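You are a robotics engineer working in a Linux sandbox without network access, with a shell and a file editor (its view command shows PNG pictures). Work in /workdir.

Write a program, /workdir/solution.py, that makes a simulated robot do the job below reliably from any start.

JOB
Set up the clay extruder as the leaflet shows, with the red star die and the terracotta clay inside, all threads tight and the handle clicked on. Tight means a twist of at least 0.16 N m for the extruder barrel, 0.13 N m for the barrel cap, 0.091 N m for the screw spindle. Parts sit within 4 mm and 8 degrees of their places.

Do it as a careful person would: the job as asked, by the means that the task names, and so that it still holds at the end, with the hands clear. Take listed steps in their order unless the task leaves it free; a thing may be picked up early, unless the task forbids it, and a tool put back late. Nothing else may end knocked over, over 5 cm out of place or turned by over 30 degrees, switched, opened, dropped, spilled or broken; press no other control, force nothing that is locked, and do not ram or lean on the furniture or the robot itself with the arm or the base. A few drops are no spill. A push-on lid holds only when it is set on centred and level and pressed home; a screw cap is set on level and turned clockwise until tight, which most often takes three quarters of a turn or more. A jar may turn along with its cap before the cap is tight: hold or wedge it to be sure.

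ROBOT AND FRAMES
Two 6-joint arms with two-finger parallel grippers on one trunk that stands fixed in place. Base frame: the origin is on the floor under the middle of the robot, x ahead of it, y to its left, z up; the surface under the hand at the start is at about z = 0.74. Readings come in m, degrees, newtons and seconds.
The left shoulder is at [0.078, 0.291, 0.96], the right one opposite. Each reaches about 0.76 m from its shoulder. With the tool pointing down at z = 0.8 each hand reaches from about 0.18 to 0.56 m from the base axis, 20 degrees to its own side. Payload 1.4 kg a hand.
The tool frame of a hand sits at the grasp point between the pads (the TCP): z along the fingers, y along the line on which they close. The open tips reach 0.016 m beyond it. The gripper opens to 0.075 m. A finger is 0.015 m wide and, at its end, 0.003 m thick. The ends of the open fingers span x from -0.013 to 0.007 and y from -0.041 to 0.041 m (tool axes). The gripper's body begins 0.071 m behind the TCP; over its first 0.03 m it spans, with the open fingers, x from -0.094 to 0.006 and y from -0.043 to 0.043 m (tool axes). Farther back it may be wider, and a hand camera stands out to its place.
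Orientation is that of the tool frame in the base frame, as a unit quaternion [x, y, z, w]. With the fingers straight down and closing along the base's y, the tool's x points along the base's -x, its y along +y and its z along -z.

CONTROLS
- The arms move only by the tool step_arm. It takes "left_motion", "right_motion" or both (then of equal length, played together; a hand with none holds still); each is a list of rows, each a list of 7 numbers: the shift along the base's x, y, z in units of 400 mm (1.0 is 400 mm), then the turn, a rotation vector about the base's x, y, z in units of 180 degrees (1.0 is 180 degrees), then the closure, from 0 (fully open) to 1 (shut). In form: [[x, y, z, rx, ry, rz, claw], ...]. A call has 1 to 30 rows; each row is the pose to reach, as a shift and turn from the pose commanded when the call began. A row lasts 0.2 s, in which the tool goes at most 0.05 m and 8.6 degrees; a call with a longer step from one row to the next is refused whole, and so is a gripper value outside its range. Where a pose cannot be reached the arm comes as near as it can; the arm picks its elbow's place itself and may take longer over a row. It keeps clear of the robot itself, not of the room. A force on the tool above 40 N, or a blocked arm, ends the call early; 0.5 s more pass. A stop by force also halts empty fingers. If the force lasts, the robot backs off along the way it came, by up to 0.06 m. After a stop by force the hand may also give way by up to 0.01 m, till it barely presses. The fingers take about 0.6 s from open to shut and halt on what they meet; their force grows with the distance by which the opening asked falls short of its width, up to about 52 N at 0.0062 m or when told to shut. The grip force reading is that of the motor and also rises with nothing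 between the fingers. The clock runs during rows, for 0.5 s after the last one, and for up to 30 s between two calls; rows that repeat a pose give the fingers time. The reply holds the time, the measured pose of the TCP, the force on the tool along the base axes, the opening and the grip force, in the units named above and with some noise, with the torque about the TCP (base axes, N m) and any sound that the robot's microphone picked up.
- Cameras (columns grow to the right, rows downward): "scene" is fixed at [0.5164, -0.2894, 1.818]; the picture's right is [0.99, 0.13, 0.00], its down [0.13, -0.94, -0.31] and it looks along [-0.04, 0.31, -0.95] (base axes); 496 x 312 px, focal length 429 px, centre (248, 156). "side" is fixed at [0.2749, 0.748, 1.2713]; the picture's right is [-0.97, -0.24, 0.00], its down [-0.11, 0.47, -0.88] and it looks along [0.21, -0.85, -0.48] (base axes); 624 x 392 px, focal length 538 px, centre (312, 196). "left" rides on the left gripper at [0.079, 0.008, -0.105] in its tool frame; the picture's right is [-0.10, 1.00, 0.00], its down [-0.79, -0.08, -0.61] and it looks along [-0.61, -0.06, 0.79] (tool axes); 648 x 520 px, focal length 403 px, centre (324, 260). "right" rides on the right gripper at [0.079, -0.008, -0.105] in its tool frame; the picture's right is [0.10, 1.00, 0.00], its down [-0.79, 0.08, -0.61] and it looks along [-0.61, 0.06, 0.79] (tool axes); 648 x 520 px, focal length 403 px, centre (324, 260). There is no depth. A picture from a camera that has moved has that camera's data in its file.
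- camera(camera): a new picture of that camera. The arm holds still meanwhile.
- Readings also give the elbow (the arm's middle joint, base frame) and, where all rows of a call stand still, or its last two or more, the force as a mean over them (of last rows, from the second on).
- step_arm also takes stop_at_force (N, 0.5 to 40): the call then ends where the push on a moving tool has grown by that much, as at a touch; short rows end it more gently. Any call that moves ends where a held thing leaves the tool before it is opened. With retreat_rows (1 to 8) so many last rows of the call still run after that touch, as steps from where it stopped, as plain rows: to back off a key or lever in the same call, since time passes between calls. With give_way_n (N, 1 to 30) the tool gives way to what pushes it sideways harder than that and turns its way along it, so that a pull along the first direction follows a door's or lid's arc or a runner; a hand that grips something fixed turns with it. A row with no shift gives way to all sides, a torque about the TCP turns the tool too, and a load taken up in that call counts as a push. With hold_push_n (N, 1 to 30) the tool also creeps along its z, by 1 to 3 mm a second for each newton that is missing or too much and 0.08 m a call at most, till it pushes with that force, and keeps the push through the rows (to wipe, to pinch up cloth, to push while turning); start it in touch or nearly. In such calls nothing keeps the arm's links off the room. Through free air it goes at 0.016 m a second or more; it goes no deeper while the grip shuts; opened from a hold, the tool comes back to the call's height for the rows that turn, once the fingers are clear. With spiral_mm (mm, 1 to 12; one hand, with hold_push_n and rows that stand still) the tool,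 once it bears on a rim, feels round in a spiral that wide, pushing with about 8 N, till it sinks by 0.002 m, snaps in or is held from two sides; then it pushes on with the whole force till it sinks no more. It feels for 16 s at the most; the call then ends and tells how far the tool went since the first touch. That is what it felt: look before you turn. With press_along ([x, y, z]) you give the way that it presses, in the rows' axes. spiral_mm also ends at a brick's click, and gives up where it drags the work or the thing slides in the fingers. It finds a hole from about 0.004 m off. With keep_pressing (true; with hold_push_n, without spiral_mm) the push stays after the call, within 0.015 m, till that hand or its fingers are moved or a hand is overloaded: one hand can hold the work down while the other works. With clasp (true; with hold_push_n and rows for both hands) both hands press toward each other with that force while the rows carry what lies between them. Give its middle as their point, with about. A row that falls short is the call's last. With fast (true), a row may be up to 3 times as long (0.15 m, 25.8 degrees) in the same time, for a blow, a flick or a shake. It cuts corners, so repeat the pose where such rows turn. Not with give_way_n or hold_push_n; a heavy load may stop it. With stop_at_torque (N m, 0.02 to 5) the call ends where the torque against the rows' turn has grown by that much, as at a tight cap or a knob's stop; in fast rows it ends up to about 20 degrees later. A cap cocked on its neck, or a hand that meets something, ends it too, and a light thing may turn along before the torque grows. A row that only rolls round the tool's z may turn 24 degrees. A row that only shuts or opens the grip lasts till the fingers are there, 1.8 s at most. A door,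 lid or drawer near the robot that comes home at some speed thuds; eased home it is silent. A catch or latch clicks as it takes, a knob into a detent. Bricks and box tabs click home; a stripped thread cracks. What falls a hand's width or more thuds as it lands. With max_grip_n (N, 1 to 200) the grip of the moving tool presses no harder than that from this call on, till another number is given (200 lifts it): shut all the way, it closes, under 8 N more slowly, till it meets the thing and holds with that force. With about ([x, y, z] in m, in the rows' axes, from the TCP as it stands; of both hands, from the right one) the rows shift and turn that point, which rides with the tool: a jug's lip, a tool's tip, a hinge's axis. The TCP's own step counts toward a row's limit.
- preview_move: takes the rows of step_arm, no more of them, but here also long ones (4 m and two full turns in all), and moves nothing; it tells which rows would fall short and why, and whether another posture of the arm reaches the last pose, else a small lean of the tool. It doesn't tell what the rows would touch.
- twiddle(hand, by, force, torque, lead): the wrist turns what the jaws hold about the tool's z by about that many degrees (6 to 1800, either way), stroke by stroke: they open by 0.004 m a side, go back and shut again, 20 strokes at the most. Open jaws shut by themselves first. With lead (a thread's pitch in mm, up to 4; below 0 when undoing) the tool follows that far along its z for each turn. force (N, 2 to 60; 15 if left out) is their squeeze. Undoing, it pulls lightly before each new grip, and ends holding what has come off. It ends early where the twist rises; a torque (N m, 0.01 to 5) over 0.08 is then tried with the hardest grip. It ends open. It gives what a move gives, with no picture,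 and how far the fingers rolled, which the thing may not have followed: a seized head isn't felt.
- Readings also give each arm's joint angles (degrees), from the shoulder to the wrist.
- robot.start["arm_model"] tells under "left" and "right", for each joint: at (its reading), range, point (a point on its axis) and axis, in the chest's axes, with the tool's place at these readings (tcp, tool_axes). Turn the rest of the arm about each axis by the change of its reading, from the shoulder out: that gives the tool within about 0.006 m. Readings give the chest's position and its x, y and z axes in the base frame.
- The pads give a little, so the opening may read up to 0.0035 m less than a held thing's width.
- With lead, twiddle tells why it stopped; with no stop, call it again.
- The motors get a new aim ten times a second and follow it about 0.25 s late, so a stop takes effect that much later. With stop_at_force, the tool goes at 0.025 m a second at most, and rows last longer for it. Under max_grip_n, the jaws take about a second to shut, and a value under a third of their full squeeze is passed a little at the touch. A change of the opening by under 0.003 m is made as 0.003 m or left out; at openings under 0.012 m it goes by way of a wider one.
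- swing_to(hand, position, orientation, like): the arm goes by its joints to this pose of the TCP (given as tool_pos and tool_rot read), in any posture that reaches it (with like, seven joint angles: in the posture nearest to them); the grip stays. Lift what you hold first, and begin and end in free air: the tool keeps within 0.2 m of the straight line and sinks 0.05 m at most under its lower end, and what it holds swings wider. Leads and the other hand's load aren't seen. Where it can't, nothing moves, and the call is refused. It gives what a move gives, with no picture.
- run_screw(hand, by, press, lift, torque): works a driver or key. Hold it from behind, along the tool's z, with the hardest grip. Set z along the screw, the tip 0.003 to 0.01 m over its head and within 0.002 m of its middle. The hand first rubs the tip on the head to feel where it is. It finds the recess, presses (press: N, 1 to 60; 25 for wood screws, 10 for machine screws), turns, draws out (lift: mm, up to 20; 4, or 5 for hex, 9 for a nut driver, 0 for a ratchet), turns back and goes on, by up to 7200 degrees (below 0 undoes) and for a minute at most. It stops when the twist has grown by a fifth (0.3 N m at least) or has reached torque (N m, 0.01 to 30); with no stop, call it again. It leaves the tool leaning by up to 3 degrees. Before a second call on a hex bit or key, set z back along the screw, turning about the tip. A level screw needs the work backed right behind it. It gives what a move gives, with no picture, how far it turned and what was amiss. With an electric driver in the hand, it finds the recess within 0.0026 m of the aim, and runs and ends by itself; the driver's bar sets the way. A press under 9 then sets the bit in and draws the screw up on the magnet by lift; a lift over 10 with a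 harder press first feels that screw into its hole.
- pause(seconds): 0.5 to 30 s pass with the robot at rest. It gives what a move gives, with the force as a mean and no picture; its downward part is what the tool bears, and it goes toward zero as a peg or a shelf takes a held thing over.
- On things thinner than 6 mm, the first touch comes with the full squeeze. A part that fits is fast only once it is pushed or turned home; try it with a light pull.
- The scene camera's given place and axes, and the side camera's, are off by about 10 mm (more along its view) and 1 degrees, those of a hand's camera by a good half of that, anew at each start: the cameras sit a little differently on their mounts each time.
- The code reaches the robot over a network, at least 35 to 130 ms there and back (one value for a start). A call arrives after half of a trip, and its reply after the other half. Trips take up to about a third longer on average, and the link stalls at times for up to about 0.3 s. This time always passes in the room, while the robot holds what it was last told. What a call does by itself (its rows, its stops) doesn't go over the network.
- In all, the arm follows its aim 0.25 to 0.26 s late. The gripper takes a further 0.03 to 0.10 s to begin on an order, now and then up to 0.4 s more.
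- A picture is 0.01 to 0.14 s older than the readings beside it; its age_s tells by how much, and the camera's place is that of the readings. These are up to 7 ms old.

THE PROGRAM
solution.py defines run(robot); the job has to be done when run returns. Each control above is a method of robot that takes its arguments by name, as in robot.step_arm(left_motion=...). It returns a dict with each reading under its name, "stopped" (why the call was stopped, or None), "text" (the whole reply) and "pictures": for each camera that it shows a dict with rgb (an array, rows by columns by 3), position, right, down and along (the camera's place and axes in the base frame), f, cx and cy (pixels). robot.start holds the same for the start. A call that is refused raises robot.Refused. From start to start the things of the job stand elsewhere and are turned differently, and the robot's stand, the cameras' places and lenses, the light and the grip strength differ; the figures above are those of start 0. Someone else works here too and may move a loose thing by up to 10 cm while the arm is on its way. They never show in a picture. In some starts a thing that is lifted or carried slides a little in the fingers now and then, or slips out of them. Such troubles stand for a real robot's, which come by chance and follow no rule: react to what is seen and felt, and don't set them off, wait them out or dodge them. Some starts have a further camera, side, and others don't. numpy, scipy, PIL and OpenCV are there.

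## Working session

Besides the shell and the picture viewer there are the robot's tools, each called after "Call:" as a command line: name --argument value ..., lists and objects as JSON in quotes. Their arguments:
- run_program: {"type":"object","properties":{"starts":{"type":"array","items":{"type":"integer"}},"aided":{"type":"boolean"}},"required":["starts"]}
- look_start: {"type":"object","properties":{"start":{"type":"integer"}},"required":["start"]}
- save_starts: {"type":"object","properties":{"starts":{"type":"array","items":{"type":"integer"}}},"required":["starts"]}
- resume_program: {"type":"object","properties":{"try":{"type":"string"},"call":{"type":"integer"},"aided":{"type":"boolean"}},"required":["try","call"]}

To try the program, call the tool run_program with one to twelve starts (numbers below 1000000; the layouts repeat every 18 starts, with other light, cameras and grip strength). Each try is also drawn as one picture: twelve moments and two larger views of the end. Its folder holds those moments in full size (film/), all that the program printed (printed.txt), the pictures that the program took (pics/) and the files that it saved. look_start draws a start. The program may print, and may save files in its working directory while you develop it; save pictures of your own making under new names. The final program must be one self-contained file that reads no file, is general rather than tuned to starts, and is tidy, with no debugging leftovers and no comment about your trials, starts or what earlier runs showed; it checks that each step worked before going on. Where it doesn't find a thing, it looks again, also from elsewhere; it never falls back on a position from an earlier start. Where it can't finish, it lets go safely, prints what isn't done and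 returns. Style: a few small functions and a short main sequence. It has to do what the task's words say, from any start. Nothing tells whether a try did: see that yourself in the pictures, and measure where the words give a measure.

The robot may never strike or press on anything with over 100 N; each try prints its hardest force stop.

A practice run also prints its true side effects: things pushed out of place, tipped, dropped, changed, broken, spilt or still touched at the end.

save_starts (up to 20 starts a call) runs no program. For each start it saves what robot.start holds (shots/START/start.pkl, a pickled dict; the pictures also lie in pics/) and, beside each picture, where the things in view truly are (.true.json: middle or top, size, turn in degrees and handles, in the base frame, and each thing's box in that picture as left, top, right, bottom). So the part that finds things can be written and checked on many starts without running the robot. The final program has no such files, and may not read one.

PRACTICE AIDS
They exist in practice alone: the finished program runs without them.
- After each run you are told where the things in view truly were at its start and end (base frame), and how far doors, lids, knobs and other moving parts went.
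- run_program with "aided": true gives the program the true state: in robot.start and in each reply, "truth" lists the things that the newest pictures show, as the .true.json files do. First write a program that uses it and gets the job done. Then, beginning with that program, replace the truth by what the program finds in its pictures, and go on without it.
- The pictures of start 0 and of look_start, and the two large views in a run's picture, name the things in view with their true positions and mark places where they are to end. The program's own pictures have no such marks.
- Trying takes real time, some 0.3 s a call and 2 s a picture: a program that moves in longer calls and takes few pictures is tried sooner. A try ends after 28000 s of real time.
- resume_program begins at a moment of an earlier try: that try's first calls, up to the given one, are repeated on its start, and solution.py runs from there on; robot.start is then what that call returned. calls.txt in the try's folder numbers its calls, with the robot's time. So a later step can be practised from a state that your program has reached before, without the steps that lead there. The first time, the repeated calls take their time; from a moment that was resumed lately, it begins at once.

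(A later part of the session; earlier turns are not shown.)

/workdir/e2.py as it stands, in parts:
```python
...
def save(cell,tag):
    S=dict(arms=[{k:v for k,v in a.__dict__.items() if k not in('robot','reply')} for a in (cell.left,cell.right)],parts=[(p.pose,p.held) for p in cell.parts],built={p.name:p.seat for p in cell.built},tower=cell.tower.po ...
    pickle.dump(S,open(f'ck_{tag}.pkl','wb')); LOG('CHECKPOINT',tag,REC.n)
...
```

Call:
run_program --starts '[312,313,314,315,316,317,318,319,320,321,322,323]' --aided false

```text
start 312: the program ran to its end; ended at 1305 s after 663 calls; force stops 0; side effects: none; picture: runs/040_start312/film.png
truly, at the start (base frame, m): star die middle [0.412, 0.103, 0.746], turned 171.0 degrees; terracotta clay roll middle [0.619, -0.051, 0.765], turned 127.0 degrees; brass piston middle [0.664, 0.012, 0.751], turned 144.0 degrees; extruder barrel middle [0.476, 0.205, 0.759], turned -35.0 degrees; barrel cap middle [0.345, 0.164, 0.751], turned 82.0 degrees; screw spindle middle [0.569, 0.246, 0.753], turned 72.0 degrees; tee handle middle [0.44, -0.108, 0.752], turned -50.0 degrees; square die middle [0.475, 0.28, 0.746], turned -70.0 degrees; strap die middle [0.475, 0.34, 0.746], turned -70.0 degrees; stamper channel middle [0.48, -0.491, 0.762], turned -86.0 degrees; extruder stand middle [0.512, 0.1, 0.773], turned -90.0 degrees; letter e block middle [0.555, -0.46, 0.754], turned -90.0 degrees; letter a block middle [0.555, -0.52, 0.754], turned 86.0 degrees; spindle block middle [0.55, -0.025, 0.755], turned -90.0 degrees; stamper cradle middle [0.495, -0.7, 0.755], turned -90.0 degrees
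truly, at the end (base frame, m): star die middle [0.511, 0.101, 0.808], turned 175.0 degrees; terracotta clay roll middle [0.513, 0.1, 0.84], turned 109.0 degrees; brass piston middle [0.512, 0.1, 0.876], turned 120.0 degrees; extruder barrel middle [0.512, 0.1, 0.844], turned 173.0 degrees; barrel cap middle [0.512, 0.1, 0.893], turned 117.0 degrees; screw spindle middle [0.512, 0.1, 0.928], turned -67.0 degrees; tee handle middle [0.512, 0.1, 0.968], turned -23.0 degrees; stamper channel middle [0.48, -0.491, 0.762], turned -86.0 degrees; strap die middle [0.475, 0.34, 0.746], turned -70.0 degrees; square die middle [0.471, 0.281, 0.746], turned -73.0 degrees; letter e block middle [0.555, -0.46, 0.754], turned -90.0 degrees; letter a block middle [0.555, -0.52, 0.754], turned 86.0 degrees; stamper cradle middle [0.495, -0.7, 0.755], turned -90.0 degrees; extruder stand middle [0.514, 0.1, 0.773], turned -91.0 degrees
Setback with the piston: the fingers missed the piston
Setback with the spindle: stopped in row 7 (left hand): the held thing left the tool; the commanded pose is now the measured one
The extruder is set up.

start 313: the program ran to its end; ended at 1217 s after 612 calls; force stops 0; side effects: none; picture: runs/040_start313/film.png
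truly, at the start (base frame, m): star die middle [0.506, 0.229, 0.746], turned 148.0 degrees; terracotta clay roll middle [0.693, 0.074, 0.765], turned 82.0 degrees; brass piston middle [0.418, -0.065, 0.751], turned -179.0 degrees; extruder barrel middle [0.307, 0.204, 0.759], turned 22.0 degrees; barrel cap middle [0.491, -0.119, 0.751], turned 16.0 degrees; screw spindle middle [0.681, 0.159, 0.753], turned -31.0 degrees; tee handle middle [0.658, -0.081, 0.752], turned 18.0 degrees; spindle block middle [0.55, -0.025, 0.755], turned -90.0 degrees; strap die middle [0.475, 0.34, 0.746], turned -70.0 degrees; extruder stand middle [0.512, 0.1, 0.773], turned -90.0 degrees; square die middle [0.475, 0.28, 0.746], turned -70.0 degrees
truly, at the end (base frame, m): star die middle [0.511, 0.099, 0.808], turned 128.0 degrees; terracotta clay roll middle [0.51, 0.1, 0.84], turned 100.0 degrees; brass piston middle [0.51, 0.099, 0.876], turned -162.0 degrees; extruder barrel middle [0.511, 0.1, 0.844], turned -169.0 degrees; barrel cap middle [0.511, 0.1, 0.893], turned 60.0 degrees; screw spindle middle [0.511, 0.1, 0.928], turned -167.0 degrees; tee handle middle [0.511, 0.1, 0.968], turned 156.0 degrees; stamper channel middle [0.48, -0.491, 0.762], turned -86.0 degrees; strap die middle [0.475, 0.34, 0.746], turned -70.0 degrees; square die middle [0.475, 0.28, 0.746], turned -70.0 degrees; letter e block middle [0.555, -0.46, 0.754], turned -90.0 degrees; letter a block middle [0.555, -0.52, 0.754], turned 86.0 degrees; stamper cradle middle [0.495, -0.7, 0.755], turned -90.0 degrees
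The extruder is set up.

start 314: the program ran to its end; ended at 1156 s after 565 calls; force stops 0; side effects: none; picture: runs/040_start314/film.png
truly, at the start (base frame, m): star die middle [0.629, 0.277, 0.746], turned -128.0 degrees; terracotta clay roll middle [0.346, 0.474, 0.765], turned 73.0 degrees; brass piston middle [0.476, 0.454, 0.751], turned -164.0 degrees; extruder barrel middle [0.286, 0.316, 0.759], turned -114.0 degrees; barrel cap middle [0.448, 0.073, 0.751], turned 119.0 degrees; screw spindle middle [0.588, 0.167, 0.753], turned -178.0 degrees; tee handle middle [0.615, 0.101, 0.752], turned 150.0 degrees; extruder stand middle [0.462, 0.3, 0.773], turned -90.0 degrees; spindle block middle [0.5, 0.175, 0.755], turned -90.0 degrees; square die middle [0.425, 0.48, 0.746], turned -70.0 degrees; stamper channel middle [0.43, -0.291, 0.762], turned -86.0 degrees; strap die middle [0.425, 0.54, 0.746], turned -70.0 degrees; letter e block middle [0.505, -0.26, 0.754], turned -90.0 degrees; letter a block middle [0.505, -0.32, 0.754], turned 86.0 degrees
truly, at the end (base frame, m): star die middle [0.46, 0.3, 0.808], turned -148.0 degrees; terracotta clay roll middle [0.46, 0.301, 0.84], turned 16.0 degrees; brass piston middle [0.461, 0.3, 0.876], turned 176.0 degrees; extruder barrel middle [0.461, 0.3, 0.844], turned -131.0 degrees; barrel cap middle [0.461, 0.3, 0.893], turned -179.0 degrees; screw spindle middle [0.461, 0.3, 0.928], turned -150.0 degrees; tee handle middle [0.461, 0.3, 0.968], turned -180.0 degrees; stamper channel middle [0.43, -0.291, 0.762], turned -86.0 degrees; square die middle [0.425, 0.48, 0.746], turned -70.0 degrees; stamper cradle middle [0.445, -0.5, 0.755], turned -90.0 degrees; extruder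 stand middle [0.463, 0.3, 0.773], turned -90.0 degrees; strap die middle [0.425, 0.54, 0.746], turned -70.0 degrees; letter a block middle [0.505, -0.32, 0.754], turned 86.0 degrees; letter e block middle [0.505, -0.26, 0.754], turned -90.0 degrees; spindle block middle [0.5, 0.175, 0.755], turned -90.0 degrees
The extruder is set up.

start 315: the program ran to its end; ended at 1231 s after 617 calls; force stops 0; side effects: none; picture: runs/040_start315/film.png
truly, at the start (base frame, m): star die middle [0.456, -0.044, 0.746], turned -68.0 degrees; terracotta clay roll middle [0.459, 0.288, 0.765], turned 24.0 degrees; brass piston middle [0.54, -0.111, 0.751], turned -128.0 degrees; extruder barrel middle [0.633, 0.314, 0.759], turned -30.0 degrees; barrel cap middle [0.438, 0.068, 0.751], turned -115.0 degrees; screw spindle middle [0.687, 0.167, 0.753], turned 103.0 degrees; tee handle middle [0.387, -0.087, 0.752], turned 127.0 degrees; strap die middle [0.525, 0.34, 0.746], turned -70.0 degrees; square die middle [0.525, 0.28, 0.746], turned -70.0 degrees; spindle block middle [0.6, -0.025, 0.755], turned -90.0 degrees
truly, at the end (base frame, m): star die middle [0.561, 0.099, 0.808], turned -51.0 degrees; terracotta clay roll middle [0.559, 0.1, 0.84], turned 8.0 degrees; brass piston middle [0.56, 0.099, 0.876], turned -106.0 degrees; extruder barrel middle [0.56, 0.1, 0.844], turned -154.0 degrees; barrel cap middle [0.56, 0.1, 0.893], turned -65.0 degrees; screw spindle middle [0.56, 0.1, 0.928], turned 57.0 degrees; tee handle middle [0.56, 0.1, 0.968], turned 158.0 degrees; stamper channel middle [0.53, -0.491, 0.762], turned -86.0 degrees; strap die middle [0.525, 0.34, 0.746], turned -70.0 degrees; square die middle [0.525, 0.28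, 0.746], turned -70.0 degrees; letter e block middle [0.605, -0.46, 0.754], turned -90.0 degrees; letter a block middle [0.605, -0.52, 0.754], turned 86.0 degrees
The extruder is set up.

start 316: the program ran to its end; ended at 1227 s after 626 calls; force stops 0; side effects: none; picture: runs/040_start316/film.png
truly, at the start (base frame, m): star die middle [0.484, 0.04, 0.746], turned -62.0 degrees; terracotta clay roll middle [0.658, 0.133, 0.765], turned -138.0 degrees; brass piston middle [0.288, 0.004, 0.751], turned 136.0 degrees; extruder barrel middle [0.6, 0.449, 0.759], turned 24.0 degrees; barrel cap middle [0.654, -0.004, 0.751], turned -69.0 degrees; screw spindle middle [0.333, 0.104, 0.753], turned 77.0 degrees; tee handle middle [0.403, -0.116, 0.752], turned 160.0 degrees; extruder stand middle [0.512, 0.15, 0.773], turned -90.0 degrees; square die middle [0.475, 0.33, 0.746], turned -70.0 degrees; strap die middle [0.475, 0.39, 0.746], turned -70.0 degrees; spindle block middle [0.55, 0.025, 0.755], turned -90.0 degrees; stamper channel middle [0.48, -0.441, 0.762], turned -86.0 degrees; letter e block middle [0.555, -0.41, 0.754], turned -90.0 degrees
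truly, at the end (base frame, m): star die middle [0.51, 0.151, 0.808], turned -56.0 degrees; terracotta clay roll middle [0.51, 0.151, 0.84], turned -115.0 degrees; brass piston middle [0.51, 0.15, 0.876], turned 180.0 degrees; extruder barrel middle [0.51, 0.15, 0.844], turned 152.0 degrees; barrel cap middle [0.51, 0.15, 0.893], turned -18.0 degrees; screw spindle middle [0.51, 0.15, 0.928], turned -161.0 degrees; tee handle middle [0.51, 0.15, 0.968], turned 163.0 degrees; stamper channel middle [0.48, -0.441, 0.762], turned -86.0 degrees; strap die middle [0.475, 0.39, 0.746], turned -70.0 degrees; square die middle [0.475, 0.33, 0.746], turned -70.0 degrees; letter e block middle [0.555, -0.41, 0.754], turned -90.0 degrees; letter a block middle [0.555, -0.47, 0.754], turned 86.0 degrees; stamper cradle middle [0.495, -0.65, 0.755], turned -90.0 degrees; extruder stand middle [0.513, 0.15, 0.773], turned -90.0 degrees
Setback with the barrel: stopped in row 7 (left hand): the held thing left the tool; the commanded pose is now the measured one
The extruder is set up.

start 317: the program ran to its end; ended at 1153 s after 580 calls; force stops 0; side effects: none; picture: runs/040_start317/film.png
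truly, at the start (base frame, m): star die middle [0.355, 0.317, 0.746], turned -32.0 degrees; terracotta clay roll middle [0.559, 0.391, 0.765], turned 45.0 degrees; brass piston middle [0.383, -0.007, 0.751], turned 109.0 degrees; extruder barrel middle [0.595, 0.278, 0.759], turned -57.0 degrees; barrel cap middle [0.478, 0.04, 0.751], turned 20.0 degrees; screw spindle middle [0.375, 0.184, 0.753], turned 3.0 degrees; tee handle middle [0.494, -0.176, 0.752], turned -37.0 degrees; spindle block middle [0.55, 0.025, 0.755], turned -90.0 degrees; strap die middle [0.475, 0.39, 0.746], turned -70.0 degrees; square die middle [0.475, 0.33, 0.746], turned -70.0 degrees; extruder stand middle [0.512, 0.15, 0.773], turned -90.0 degrees; stamper channel middle [0.48, -0.441, 0.762], turned -86.0 degrees; letter e block middle [0.555, -0.41, 0.754], turned -90.0 degrees
truly, at the end (base frame, m): star die middle [0.509, 0.15, 0.808], turned -19.0 degrees; terracotta clay roll middle [0.511, 0.15, 0.84], turned 14.0 degrees; brass piston middle [0.51, 0.15, 0.876], turned 139.0 degrees; extruder barrel middle [0.51, 0.15, 0.844], turned -102.0 degrees; barrel cap middle [0.51, 0.15, 0.893], turned 26.0 degrees; screw spindle middle [0.51, 0.15, 0.928], turned 154.0 degrees; tee handle middle [0.51, 0.15, 0.968], turned -19.0 degrees; stamper channel middle [0.48, -0.441, 0.762], turned -86.0 degrees; strap die middle [0.475, 0.39, 0.746], turned -70.0 degrees; square die middle [0.475, 0.33, 0.746], turned -70.0 degrees; letter e block middle [0.555, -0.41, 0.754], turned -90.0 degrees; letter a block middle [0.555, -0.47, 0.754], turned 86.0 degrees; stamper cradle middle [0.495, -0.65, 0.755], turned -90.0 degrees; extruder stand middle [0.513, 0.15, 0.773], turned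 -90.0 degrees
The extruder is set up.

start 318: the program ran to its end; ended at 1227 s after 616 calls; force stops 0; side effects: none; picture: runs/040_start318/film.png
truly, at the start (base frame, m): star die middle [0.568, 0.277, 0.746], turned -87.0 degrees; terracotta clay roll middle [0.341, 0.234, 0.765], turned -147.0 degrees; brass piston middle [0.417, 0.134, 0.751], turned -76.0 degrees; extruder barrel middle [0.616, 0.379, 0.759], turned 115.0 degrees; barrel cap middle [0.425, 0.025, 0.751], turned -99.0 degrees; screw spindle middle [0.639, 0.141, 0.753], turned 87.0 degrees; tee handle middle [0.603, -0.076, 0.752], turned -60.0 degrees; spindle block middle [0.55, 0.025, 0.755], turned -90.0 degrees; strap die middle [0.475, 0.39, 0.746], turned -70.0 degrees; extruder stand middle [0.512, 0.15, 0.773], turned -90.0 degrees; square die middle [0.475, 0.33, 0.746], turned -70.0 degrees
truly, at the end (base frame, m): star die middle [0.511, 0.15, 0.808], turned -105.0 degrees; terracotta clay roll middle [0.51, 0.151, 0.84], turned -128.0 degrees; brass piston middle [0.511, 0.149, 0.876], turned -75.0 degrees; extruder barrel middle [0.511, 0.15, 0.844], turned -150.0 degrees; barrel cap middle [0.511, 0.15, 0.893], turned -44.0 degrees; screw spindle middle [0.511, 0.15, 0.928], turned -150.0 degrees; tee handle middle [0.511, 0.15, 0.968], turned -18.0 degrees; stamper channel middle [0.48, -0.441, 0.762], turned -86.0 degrees; strap die middle [0.475, 0.39, 0.746], turned -70.0 degrees; square die middle [0.475, 0.33, 0.746], turned -70.0 degrees; letter e block middle [0.555, -0.41, 0.754], turned -90.0 degrees; letter a block middle [0.555, -0.47, 0.754], turned 86.0 degrees; stamper cradle middle [0.495, -0.65, 0.755], turned -90.0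 degrees; extruder stand middle [0.513, 0.15, 0.773], turned -90.0 degrees
The extruder is set up.

start 319: the program ran to its end; ended at 1429 s after 690 calls; force stops 0; side effects: none; picture: runs/040_start319/film.png
truly, at the start (base frame, m): star die middle [0.365, 0.055, 0.746], turned -6.0 degrees; terracotta clay roll middle [0.602, 0.138, 0.765], turned 121.0 degrees; brass piston middle [0.44, 0.257, 0.751], turned 122.0 degrees; extruder barrel middle [0.368, 0.225, 0.759], turned 77.0 degrees; barrel cap middle [0.606, -0.095, 0.751], turned 174.0 degrees; screw spindle middle [0.488, -0.052, 0.753], turned -87.0 degrees; tee handle middle [0.701, 0.127, 0.752], turned -66.0 degrees; square die middle [0.475, 0.33, 0.746], turned -70.0 degrees; extruder stand middle [0.512, 0.15, 0.773], turned -90.0 degrees; stamper channel middle [0.48, -0.441, 0.762], turned -86.0 degrees; strap die middle [0.475, 0.39, 0.746], turned -70.0 degrees; letter e block middle [0.555, -0.41, 0.754], turned -90.0 degrees; letter a block middle [0.555, -0.47, 0.754], turned 86.0 degrees; spindle block middle [0.55, 0.025, 0.755], turned -90.0 degrees; stamper cradle middle [0.495, -0.65, 0.755], turned -90.0 degrees
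truly, at the end (base frame, m): star die middle [0.51, 0.151, 0.808], turned 17.0 degrees; terracotta clay roll middle [0.511, 0.151, 0.84], turned 82.0 degrees; brass piston middle [0.511, 0.151, 0.876], turned 111.0 degrees; extruder barrel middle [0.512, 0.151, 0.844], turned -165.0 degrees; barrel cap middle [0.512, 0.151, 0.893], turned -116.0 degrees; screw spindle middle [0.512, 0.151, 0.928], turned 149.0 degrees; tee handle middle [0.512, 0.151, 0.968], turned -20.0 degrees; stamper channel middle [0.48, -0.441, 0.762], turned -86.0 degrees; strap die middle [0.475, 0.39, 0.746], turned -70.0 degrees; square die middle [0.475, 0.33, 0.746], turned -70.0 degrees; letter e block middle [0.555, -0.41, 0.754], turned -90.0 degrees; letter a block middle [0.555, -0.47, 0.754], turned 86.0 degrees; stamper cradle middle [0.495, -0.65, 0.755], turned -90.0 degrees; extruder stand middle [0.514, 0.151, 0.773], turned -91.0 degrees
Setback with the spindle: stopped in row 8 (left hand): the held thing left the tool; the commanded pose is now the measured one
The extruder is set up.

start 320: the program ran to its end; ended at 1232 s after 635 calls; force stops 0; side effects: none; picture: runs/040_start320/film.png
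truly, at the start (base frame, m): star die middle [0.371, 0.181, 0.746], turned -100.0 degrees; terracotta clay roll middle [0.559, 0.253, 0.765], turned 137.0 degrees; brass piston middle [0.653, -0.034, 0.751], turned 116.0 degrees; extruder barrel middle [0.606, 0.425, 0.759], turned -74.0 degrees; barrel cap middle [0.336, 0.075, 0.751], turned 142.0 degrees; screw spindle middle [0.464, -0.177, 0.753], turned -142.0 degrees; tee handle middle [0.417, 0.082, 0.752], turned -70.0 degrees; stamper channel middle [0.48, -0.441, 0.762], turned -86.0 degrees; square die middle [0.475, 0.33, 0.746], turned -70.0 degrees; strap die middle [0.475, 0.39, 0.746], turned -70.0 degrees; extruder stand middle [0.512, 0.15, 0.773], turned -90.0 degrees; letter e block middle [0.555, -0.41, 0.754], turned -90.0 degrees; letter a block middle [0.555, -0.47, 0.754], turned 86.0 degrees; stamper cradle middle [0.495, -0.65, 0.755], turned -90.0 degrees; spindle block middle [0.55, 0.025, 0.755], turned -90.0 degrees
truly, at the end (base frame, m): star die middle [0.51, 0.15, 0.808], turned -96.0 degrees; terracotta clay roll middle [0.51, 0.151, 0.84], turned 128.0 degrees; brass piston middle [0.51, 0.15, 0.876], turned 147.0 degrees; extruder barrel middle [0.51, 0.15, 0.844], turned -119.0 degrees; barrel cap middle [0.51, 0.15, 0.893], turned -166.0 degrees; screw spindle middle [0.51, 0.15, 0.928], turned 8.0 degrees; tee handle middle [0.51, 0.15, 0.968], turned -20.0 degrees; stamper channel middle [0.48, -0.441, 0.762], turned -86.0 degrees; strap die middle [0.475, 0.39, 0.746], turned -70.0 degrees; square die middle [0.475, 0.33, 0.746], turned -70.0 degrees; letter e block middle [0.555, -0.41, 0.754], turned -90.0 degrees; letter a block middle [0.555, -0.47, 0.754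], turned 86.0 degrees; stamper cradle middle [0.495, -0.65, 0.755], turned -90.0 degrees; extruder stand middle [0.513, 0.15, 0.773], turned -90.0 degrees
Setback with the spindle: the spindle is not where it was
The extruder is set up.

start 321: the program ran to its end; ended at 1198 s after 582 calls; force stops 0; side effects: none; picture: runs/040_start321/film.png
truly, at the start (base frame, m): star die middle [0.544, 0.413, 0.746], turned 64.0 degrees; terracotta clay roll middle [0.604, 0.492, 0.765], turned -12.0 degrees; brass piston middle [0.61, 0.17, 0.751], turned -99.0 degrees; extruder barrel middle [0.358, 0.285, 0.759], turned 96.0 degrees; barrel cap middle [0.403, 0.088, 0.751], turned 116.0 degrees; screw spindle middle [0.375, 0.38, 0.753], turned 23.0 degrees; tee handle middle [0.669, -0.073, 0.752], turned -117.0 degrees; strap die middle [0.475, 0.49, 0.746], turned -70.0 degrees; spindle block middle [0.55, 0.125, 0.755], turned -90.0 degrees; square die middle [0.475, 0.43, 0.746], turned -70.0 degrees; stamper channel middle [0.48, -0.341, 0.762], turned -86.0 degrees; extruder stand middle [0.512, 0.25, 0.773], turned -90.0 degrees; letter e block middle [0.555, -0.31, 0.754], turned -90.0 degrees
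truly, at the end (base frame, m): star die middle [0.51, 0.251, 0.808], turned 48.0 degrees; terracotta clay roll middle [0.512, 0.249, 0.84], turned -39.0 degrees; brass piston middle [0.51, 0.25, 0.876], turned -93.0 degrees; extruder barrel middle [0.511, 0.25, 0.844], turned -143.0 degrees; barrel cap middle [0.511, 0.25, 0.893], turned 176.0 degrees; screw spindle middle [0.511, 0.25, 0.928], turned -167.0 degrees; tee handle middle [0.511, 0.25, 0.968], turned 175.0 degrees; stamper channel middle [0.48, -0.341, 0.762], turned -86.0 degrees; square die middle [0.475, 0.43, 0.746], turned -70.0 degrees; strap die middle [0.475, 0.49, 0.746], turned -70.0 degrees; stamper cradle middle [0.495, -0.55, 0.755], turned -90.0 degrees; extruder stand middle [0.513, 0.25, 0.773], turned -90.0 degrees; letter a block middle [0.555, -0.37, 0.754], turned 86.0 degrees; letter e block middle [0.555, -0.31, 0.754], turned -90.0 degrees
The extruder is set up.

start 322: the program ran to its end; ended at 1240 s after 603 calls; force stops 0; side effects: none; picture: runs/040_start322/film.png
truly, at the start (base frame, m): star die middle [0.347, 0.157, 0.746], turned -37.0 degrees; terracotta clay roll middle [0.548, 0.186, 0.765], turned -104.0 degrees; brass piston middle [0.62, -0.165, 0.751], turned 90.0 degrees; extruder barrel middle [0.46, 0.372, 0.759], turned 37.0 degrees; barrel cap middle [0.686, -0.133, 0.751], turned 162.0 degrees; screw spindle middle [0.359, -0.002, 0.753], turned -130.0 degrees; tee handle middle [0.293, -0.118, 0.752], turned 33.0 degrees; square die middle [0.475, 0.23, 0.746], turned -70.0 degrees; extruder stand middle [0.512, 0.05, 0.773], turned -90.0 degrees; strap die middle [0.475, 0.29, 0.746], turned -70.0 degrees; spindle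 block middle [0.55, -0.075, 0.755], turned -90.0 degrees; extruder leaflet middle [0.718, 0.159, 0.873], turned -91.0 degrees
truly, at the end (base frame, m): star die middle [0.511, 0.05, 0.808], turned -34.0 degrees; terracotta clay roll middle [0.511, 0.051, 0.84], turned -120.0 degrees; brass piston middle [0.511, 0.05, 0.876], turned 133.0 degrees; extruder barrel middle [0.51, 0.05, 0.844], turned 170.0 degrees; barrel cap middle [0.51, 0.05, 0.893], turned -89.0 degrees; screw spindle middle [0.51, 0.05, 0.928], turned -174.0 degrees; tee handle middle [0.51, 0.05, 0.968], turned 148.0 degrees; strap die middle [0.475, 0.29, 0.746], turned -70.0 degrees; stamper channel middle [0.48, -0.541, 0.762], turned -86.0 degrees; square die middle [0.475, 0.23, 0.746], turned -70.0 degrees; letter e block middle [0.555, -0.51, 0.754], turned -90.0 degrees; letter a block middle [0.555, -0.57, 0.754], turned 86.0 degrees
The extruder is set up.

start 323: the program ran to its end; ended at 1165 s after 580 calls; force stops 0; side effects: none; picture: runs/040_start323/film.png
truly, at the start (base frame, m): star die middle [0.393, 0.163, 0.746], turned -112.0 degrees; terracotta clay roll middle [0.325, 0.252, 0.765], turned 35.0 degrees; brass piston middle [0.39, -0.022, 0.751], turned -6.0 degrees; extruder barrel middle [0.623, 0.299, 0.759], turned 3.0 degrees; barrel cap middle [0.34, 0.108, 0.751], turned 170.0 degrees; screw spindle middle [0.662, 0.097, 0.753], turned -25.0 degrees; tee handle middle [0.441, -0.144, 0.752], turned 157.0 degrees; stamper channel middle [0.48, -0.491, 0.762], turned -86.0 degrees; extruder stand middle [0.512, 0.1, 0.773], turned -90.0 degrees; square die middle [0.475, 0.28, 0.746], turned -70.0 degrees; letter e block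 middle [0.555, -0.46, 0.754], turned -90.0 degrees; strap die middle [0.475, 0.34, 0.746], turned -70.0 degrees; letter a block middle [0.555, -0.52, 0.754], turned 86.0 degrees; spindle block middle [0.55, -0.025, 0.755], turned -90.0 degrees; stamper cradle middle [0.495, -0.7, 0.755], turned -90.0 degrees
truly, at the end (base frame, m): star die middle [0.51, 0.1, 0.808], turned -115.0 degrees; terracotta clay roll middle [0.509, 0.101, 0.84], turned 61.0 degrees; brass piston middle [0.51, 0.1, 0.876], turned 9.0 degrees; extruder barrel middle [0.51, 0.1, 0.845], turned -163.0 degrees; barrel cap middle [0.51, 0.1, 0.893], turned -144.0 degrees; screw spindle middle [0.51, 0.1, 0.928], turned -156.0 degrees; tee handle middle [0.51, 0.1, 0.968], turned 156.0 degrees; stamper channel middle [0.48, -0.491, 0.762], turned -86.0 degrees; strap die middle [0.475, 0.34, 0.746], turned -70.0 degrees; square die middle [0.475, 0.28, 0.746], turned -70.0 degrees; letter e block middle [0.555, -0.46, 0.754], turned -90.0 degrees; letter a block middle [0.555, -0.52, 0.754], turned 86.0 degrees; stamper cradle middle [0.495, -0.7, 0.755], turned -90.0 degrees; extruder stand middle [0.513, 0.1, 0.773], turned -90.0 degrees
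The extruder is set up.
```

```bash
cd /workdir && cmp solution.py bak/final_0400.py && echo same && python3 -m py_compile solution.py && ls runs | tail -14 && ls runs/040_start312 && cat runs/040_start312/printed.txt && cat runs/040_start319/printed.txt && cat runs/040_start316/printed.txt
```

```text
same
039_start199
039_start200
040_start312
040_start313
040_start314
040_start315
040_start316
040_start317
040_start318
040_start319
040_start320
040_start321
040_start322
040_start323
calls.txt
film
film.png
pics
printed.txt
solution.py
Setback with the piston: the fingers missed the piston
Setback with the spindle: stopped in row 7 (left hand): the held thing left the tool; the commanded pose is now the measured one
The extruder is set up.
Setback with the spindle: stopped in row 8 (left hand): the held thing left the tool; the commanded pose is now the measured one
The extruder is set up.
Setback with the barrel: stopped in row 7 (left hand): the held thing left the tool; the commanded pose is now the measured one
The extruder is set up.
```

```bash
cd /workdir && grep -n -i -E "open\(|pickle|imwrite|truth|debug|TODO|start 0|trial|np\.save|np\.load" solution.py | head -20; sed -n 1,40p solution.py; tail -60 solution.py
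```

```text
"""Sets up the clay extruder: die, barrel, clay, piston, cap, spindle and handle.

Lengths are in mm and angles in degrees; a pose is a 4 x 4 matrix in the base frame.
The left arm assembles. The right arm fetches far parts and watches from the side.
"""
import collections
import contextlib
import functools
import itertools
import math

import cv2
import numpy as np
from numpy.linalg import inv, norm
from scipy.spatial import ConvexHull, cKDTree
from scipy.spatial.transform import Rotation

TABLE = 740.0


class Setback(Exception):
    """A step did not work."""


# ---------------------------------------------------------------- poses and shapes

def frame(x=0.0, y=0.0, z=0.0, rx=0.0, ry=0.0, rz=0.0):
    """The pose with this shift and this rotation vector."""
    pose = np.eye(4)
    pose[:3, :3] = cv2.Rodrigues(np.radians([rx, ry, rz]))[0]
    pose[:3, 3] = x, y, z
    return pose


def apply(pose, points):
    return np.asarray(points) @ pose[:3, :3].T + pose[:3, 3]


def change(start, end):
    """The shift and the rotation vector, in base axes, from one pose to another."""
    if not sinks and part.level > part.seat + 2.5:
        raise Setback(f"the {part.name} is not home")
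    cell.add(part)


# ---------------------------------------------------------------- the job

def withdraw(cell):
    """Empties the hands and parks the arms. A held part that has not gone in is laid back where it was taken."""
    for part in cell.parts:
        arm = part.holder
        part.fallen |= bool(arm) or part.state == "offered"
        if arm and not gone_in(cell, part):
            arm.back_off(0, 30)
            stuck = part.state == "offered" and held_height(cell, part) < part.entry + 10
            if stuck:
                arm.play([arm.joints])
            elif arm.gap > part.width - 6:
                lay_down(cell, part, part.grounded(part.origin @ part.held))
        part.holder = None
    for arm in (cell.right, cell.left):
        if arm.gap < OPEN - 3:
            arm.grip(min(OPEN, arm.gap + 17))
            arm.back_off(25, 25)
        if cell.tower.pose is None:
            arm.play([arm.home])
        else:
            park(cell, arm)


def build_with_retries(cell, part):
    """Builds the part in. After a setback it looks at the whole table again, each time from other places."""
    for attempt in range(10):
        try:
            if attempt or cell.tower.pose is None:
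                part.fallen |= attempt > 1
                withdraw(cell)
                survey(cell, (0, -60, 60)[attempt % 3])
            build_in(cell, part)
            return True
        except Exception as trouble:   # a setback, a refused call or a fit that had nothing to go by
            print(f"Setback with the {part.name}: {trouble}")
    return False


def finish(cell):
    """Gets the hands clear."""
    for _ in range(3):
        try:
            return withdraw(cell)
        except Exception as trouble:
            print("Setback in getting the hands clear:", trouble)


def run(robot):
    cell = Cell(robot)
    done = all(build_with_retries(cell, part) for part in cell.parts)
    finish(cell)
    undone = [part.name for part in cell.parts if part.state != "built"]
    print("The extruder is set up." if done else "Not built in: " + ", ".join(undone))
```

View /workdir/runs/040_start312/film.png

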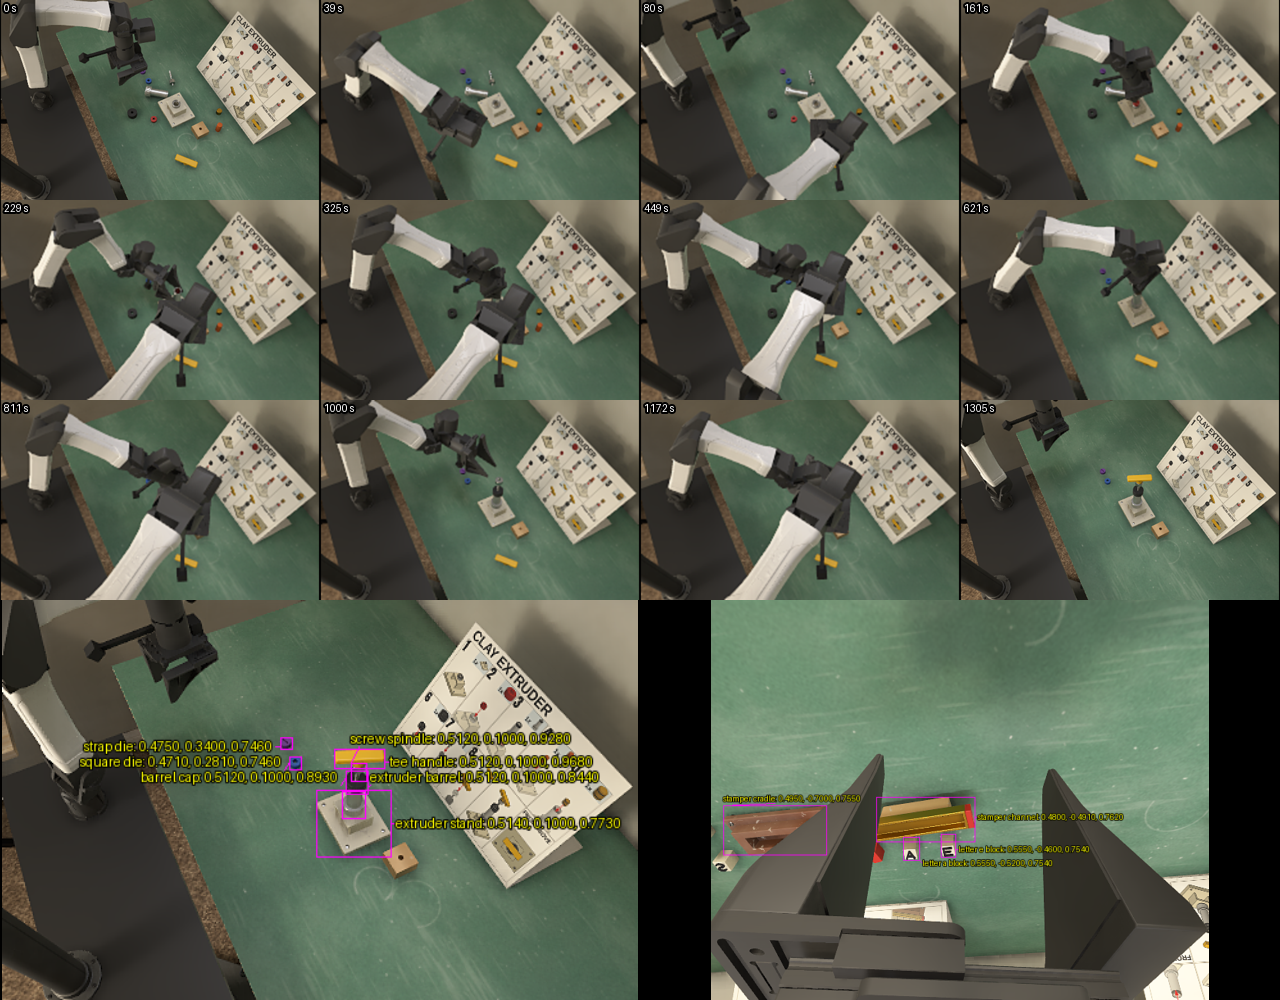

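View /workdir/runs/040_start319/film.png

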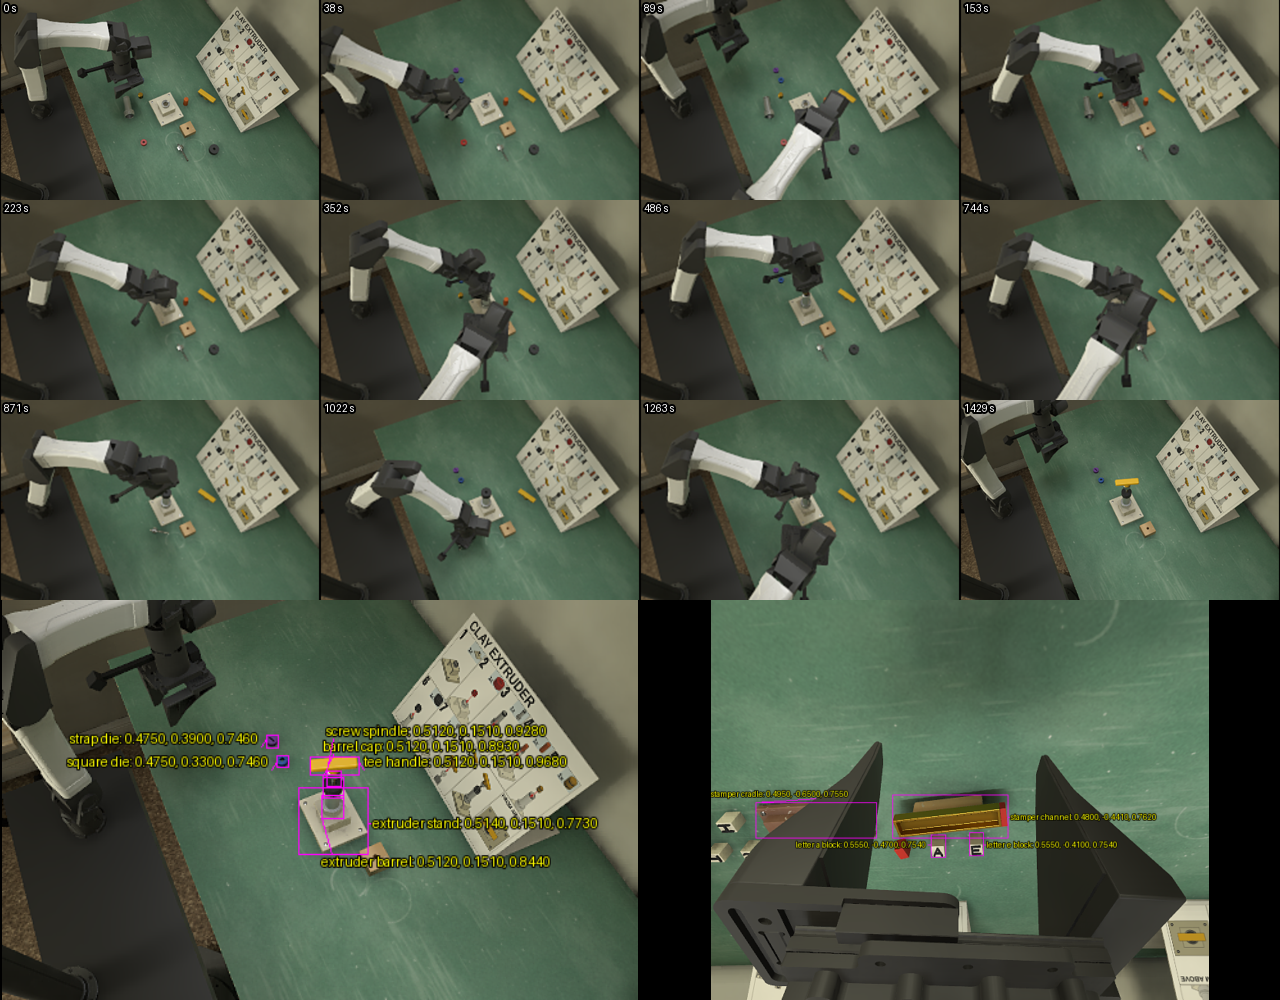

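```bash
cd /workdir && for d in runs/040_start3*; do echo "$d: $(cmp -s $d/solution.py solution.py && echo same-file) | $(tr '\n' '|' < $d/printed.txt)"; done; ls runs/040_start312/film
```

```text
runs/040_start312: same-file | Setback with the piston: the fingers missed the piston|Setback with the spindle: stopped in row 7 (left hand): the held thing left the tool; the commanded pose is now the measured one|The extruder is set up.|
runs/040_start313: same-file | The extruder is set up.|
runs/040_start314: same-file | The extruder is set up.|
runs/040_start315: same-file | The extruder is set up.|
runs/040_start316: same-file | Setback with the barrel: stopped in row 7 (left hand): the held thing left the tool; the commanded pose is now the measured one|The extruder is set up.|
runs/040_start317: same-file | The extruder is set up.|
runs/040_start318: same-file | The extruder is set up.|
runs/040_start319: same-file | Setback with the spindle: stopped in row 8 (left hand): the held thing left the tool; the commanded pose is now the measured one|The extruder is set up.|
runs/040_start320: same-file | Setback with the spindle: the spindle is not where it was|The extruder is set up.|
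runs/040_start321: same-file | The extruder is set up.|
runs/040_start322: same-file | The extruder is set up.|
runs/040_start323: same-file | The extruder is set up.|
00_0s.png
01_39s.png
02_80s.png
03_161s.png
04_229s.png
05_325s.png
06_449s.png
07_621s.png
08_811s.png
09_1000s.png
10_1172s.png
11_1305s.png
```

```bash
cd /workdir && python3 - <<'E'
from PIL import Image, ImageDraw
import glob
ds=sorted(glob.glob('runs/040_start3*'))
W,H=426,267
m=Image.new('RGB',(W*4,H*3))
for i,d in enumerate(ds):
    f=sorted(glob.glob(d+'/film/11_*'))[0]
    im=Image.open(f).convert('RGB').resize((W,H),Image.LANCZOS)
    ImageDraw.Draw(im).text((4,H-14),d[-3:],fill=(255,255,0))
    m.paste(im,(W*(i%4),H*(i//4)))
m.save('ends_040.png')
E
```

```text
(no output)
```

View /workdir/ends_040.png

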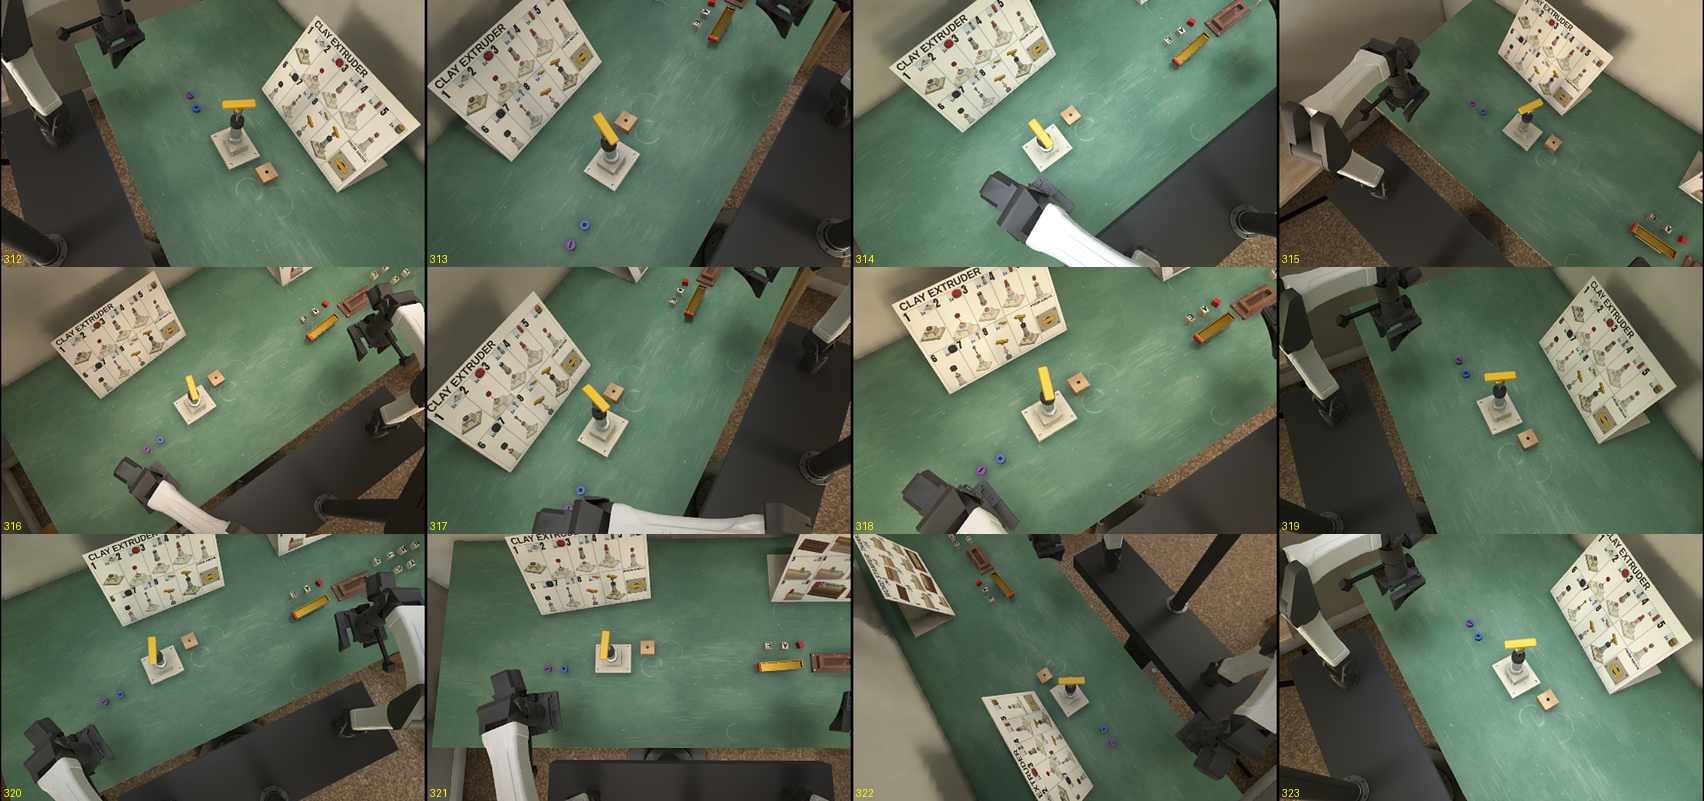

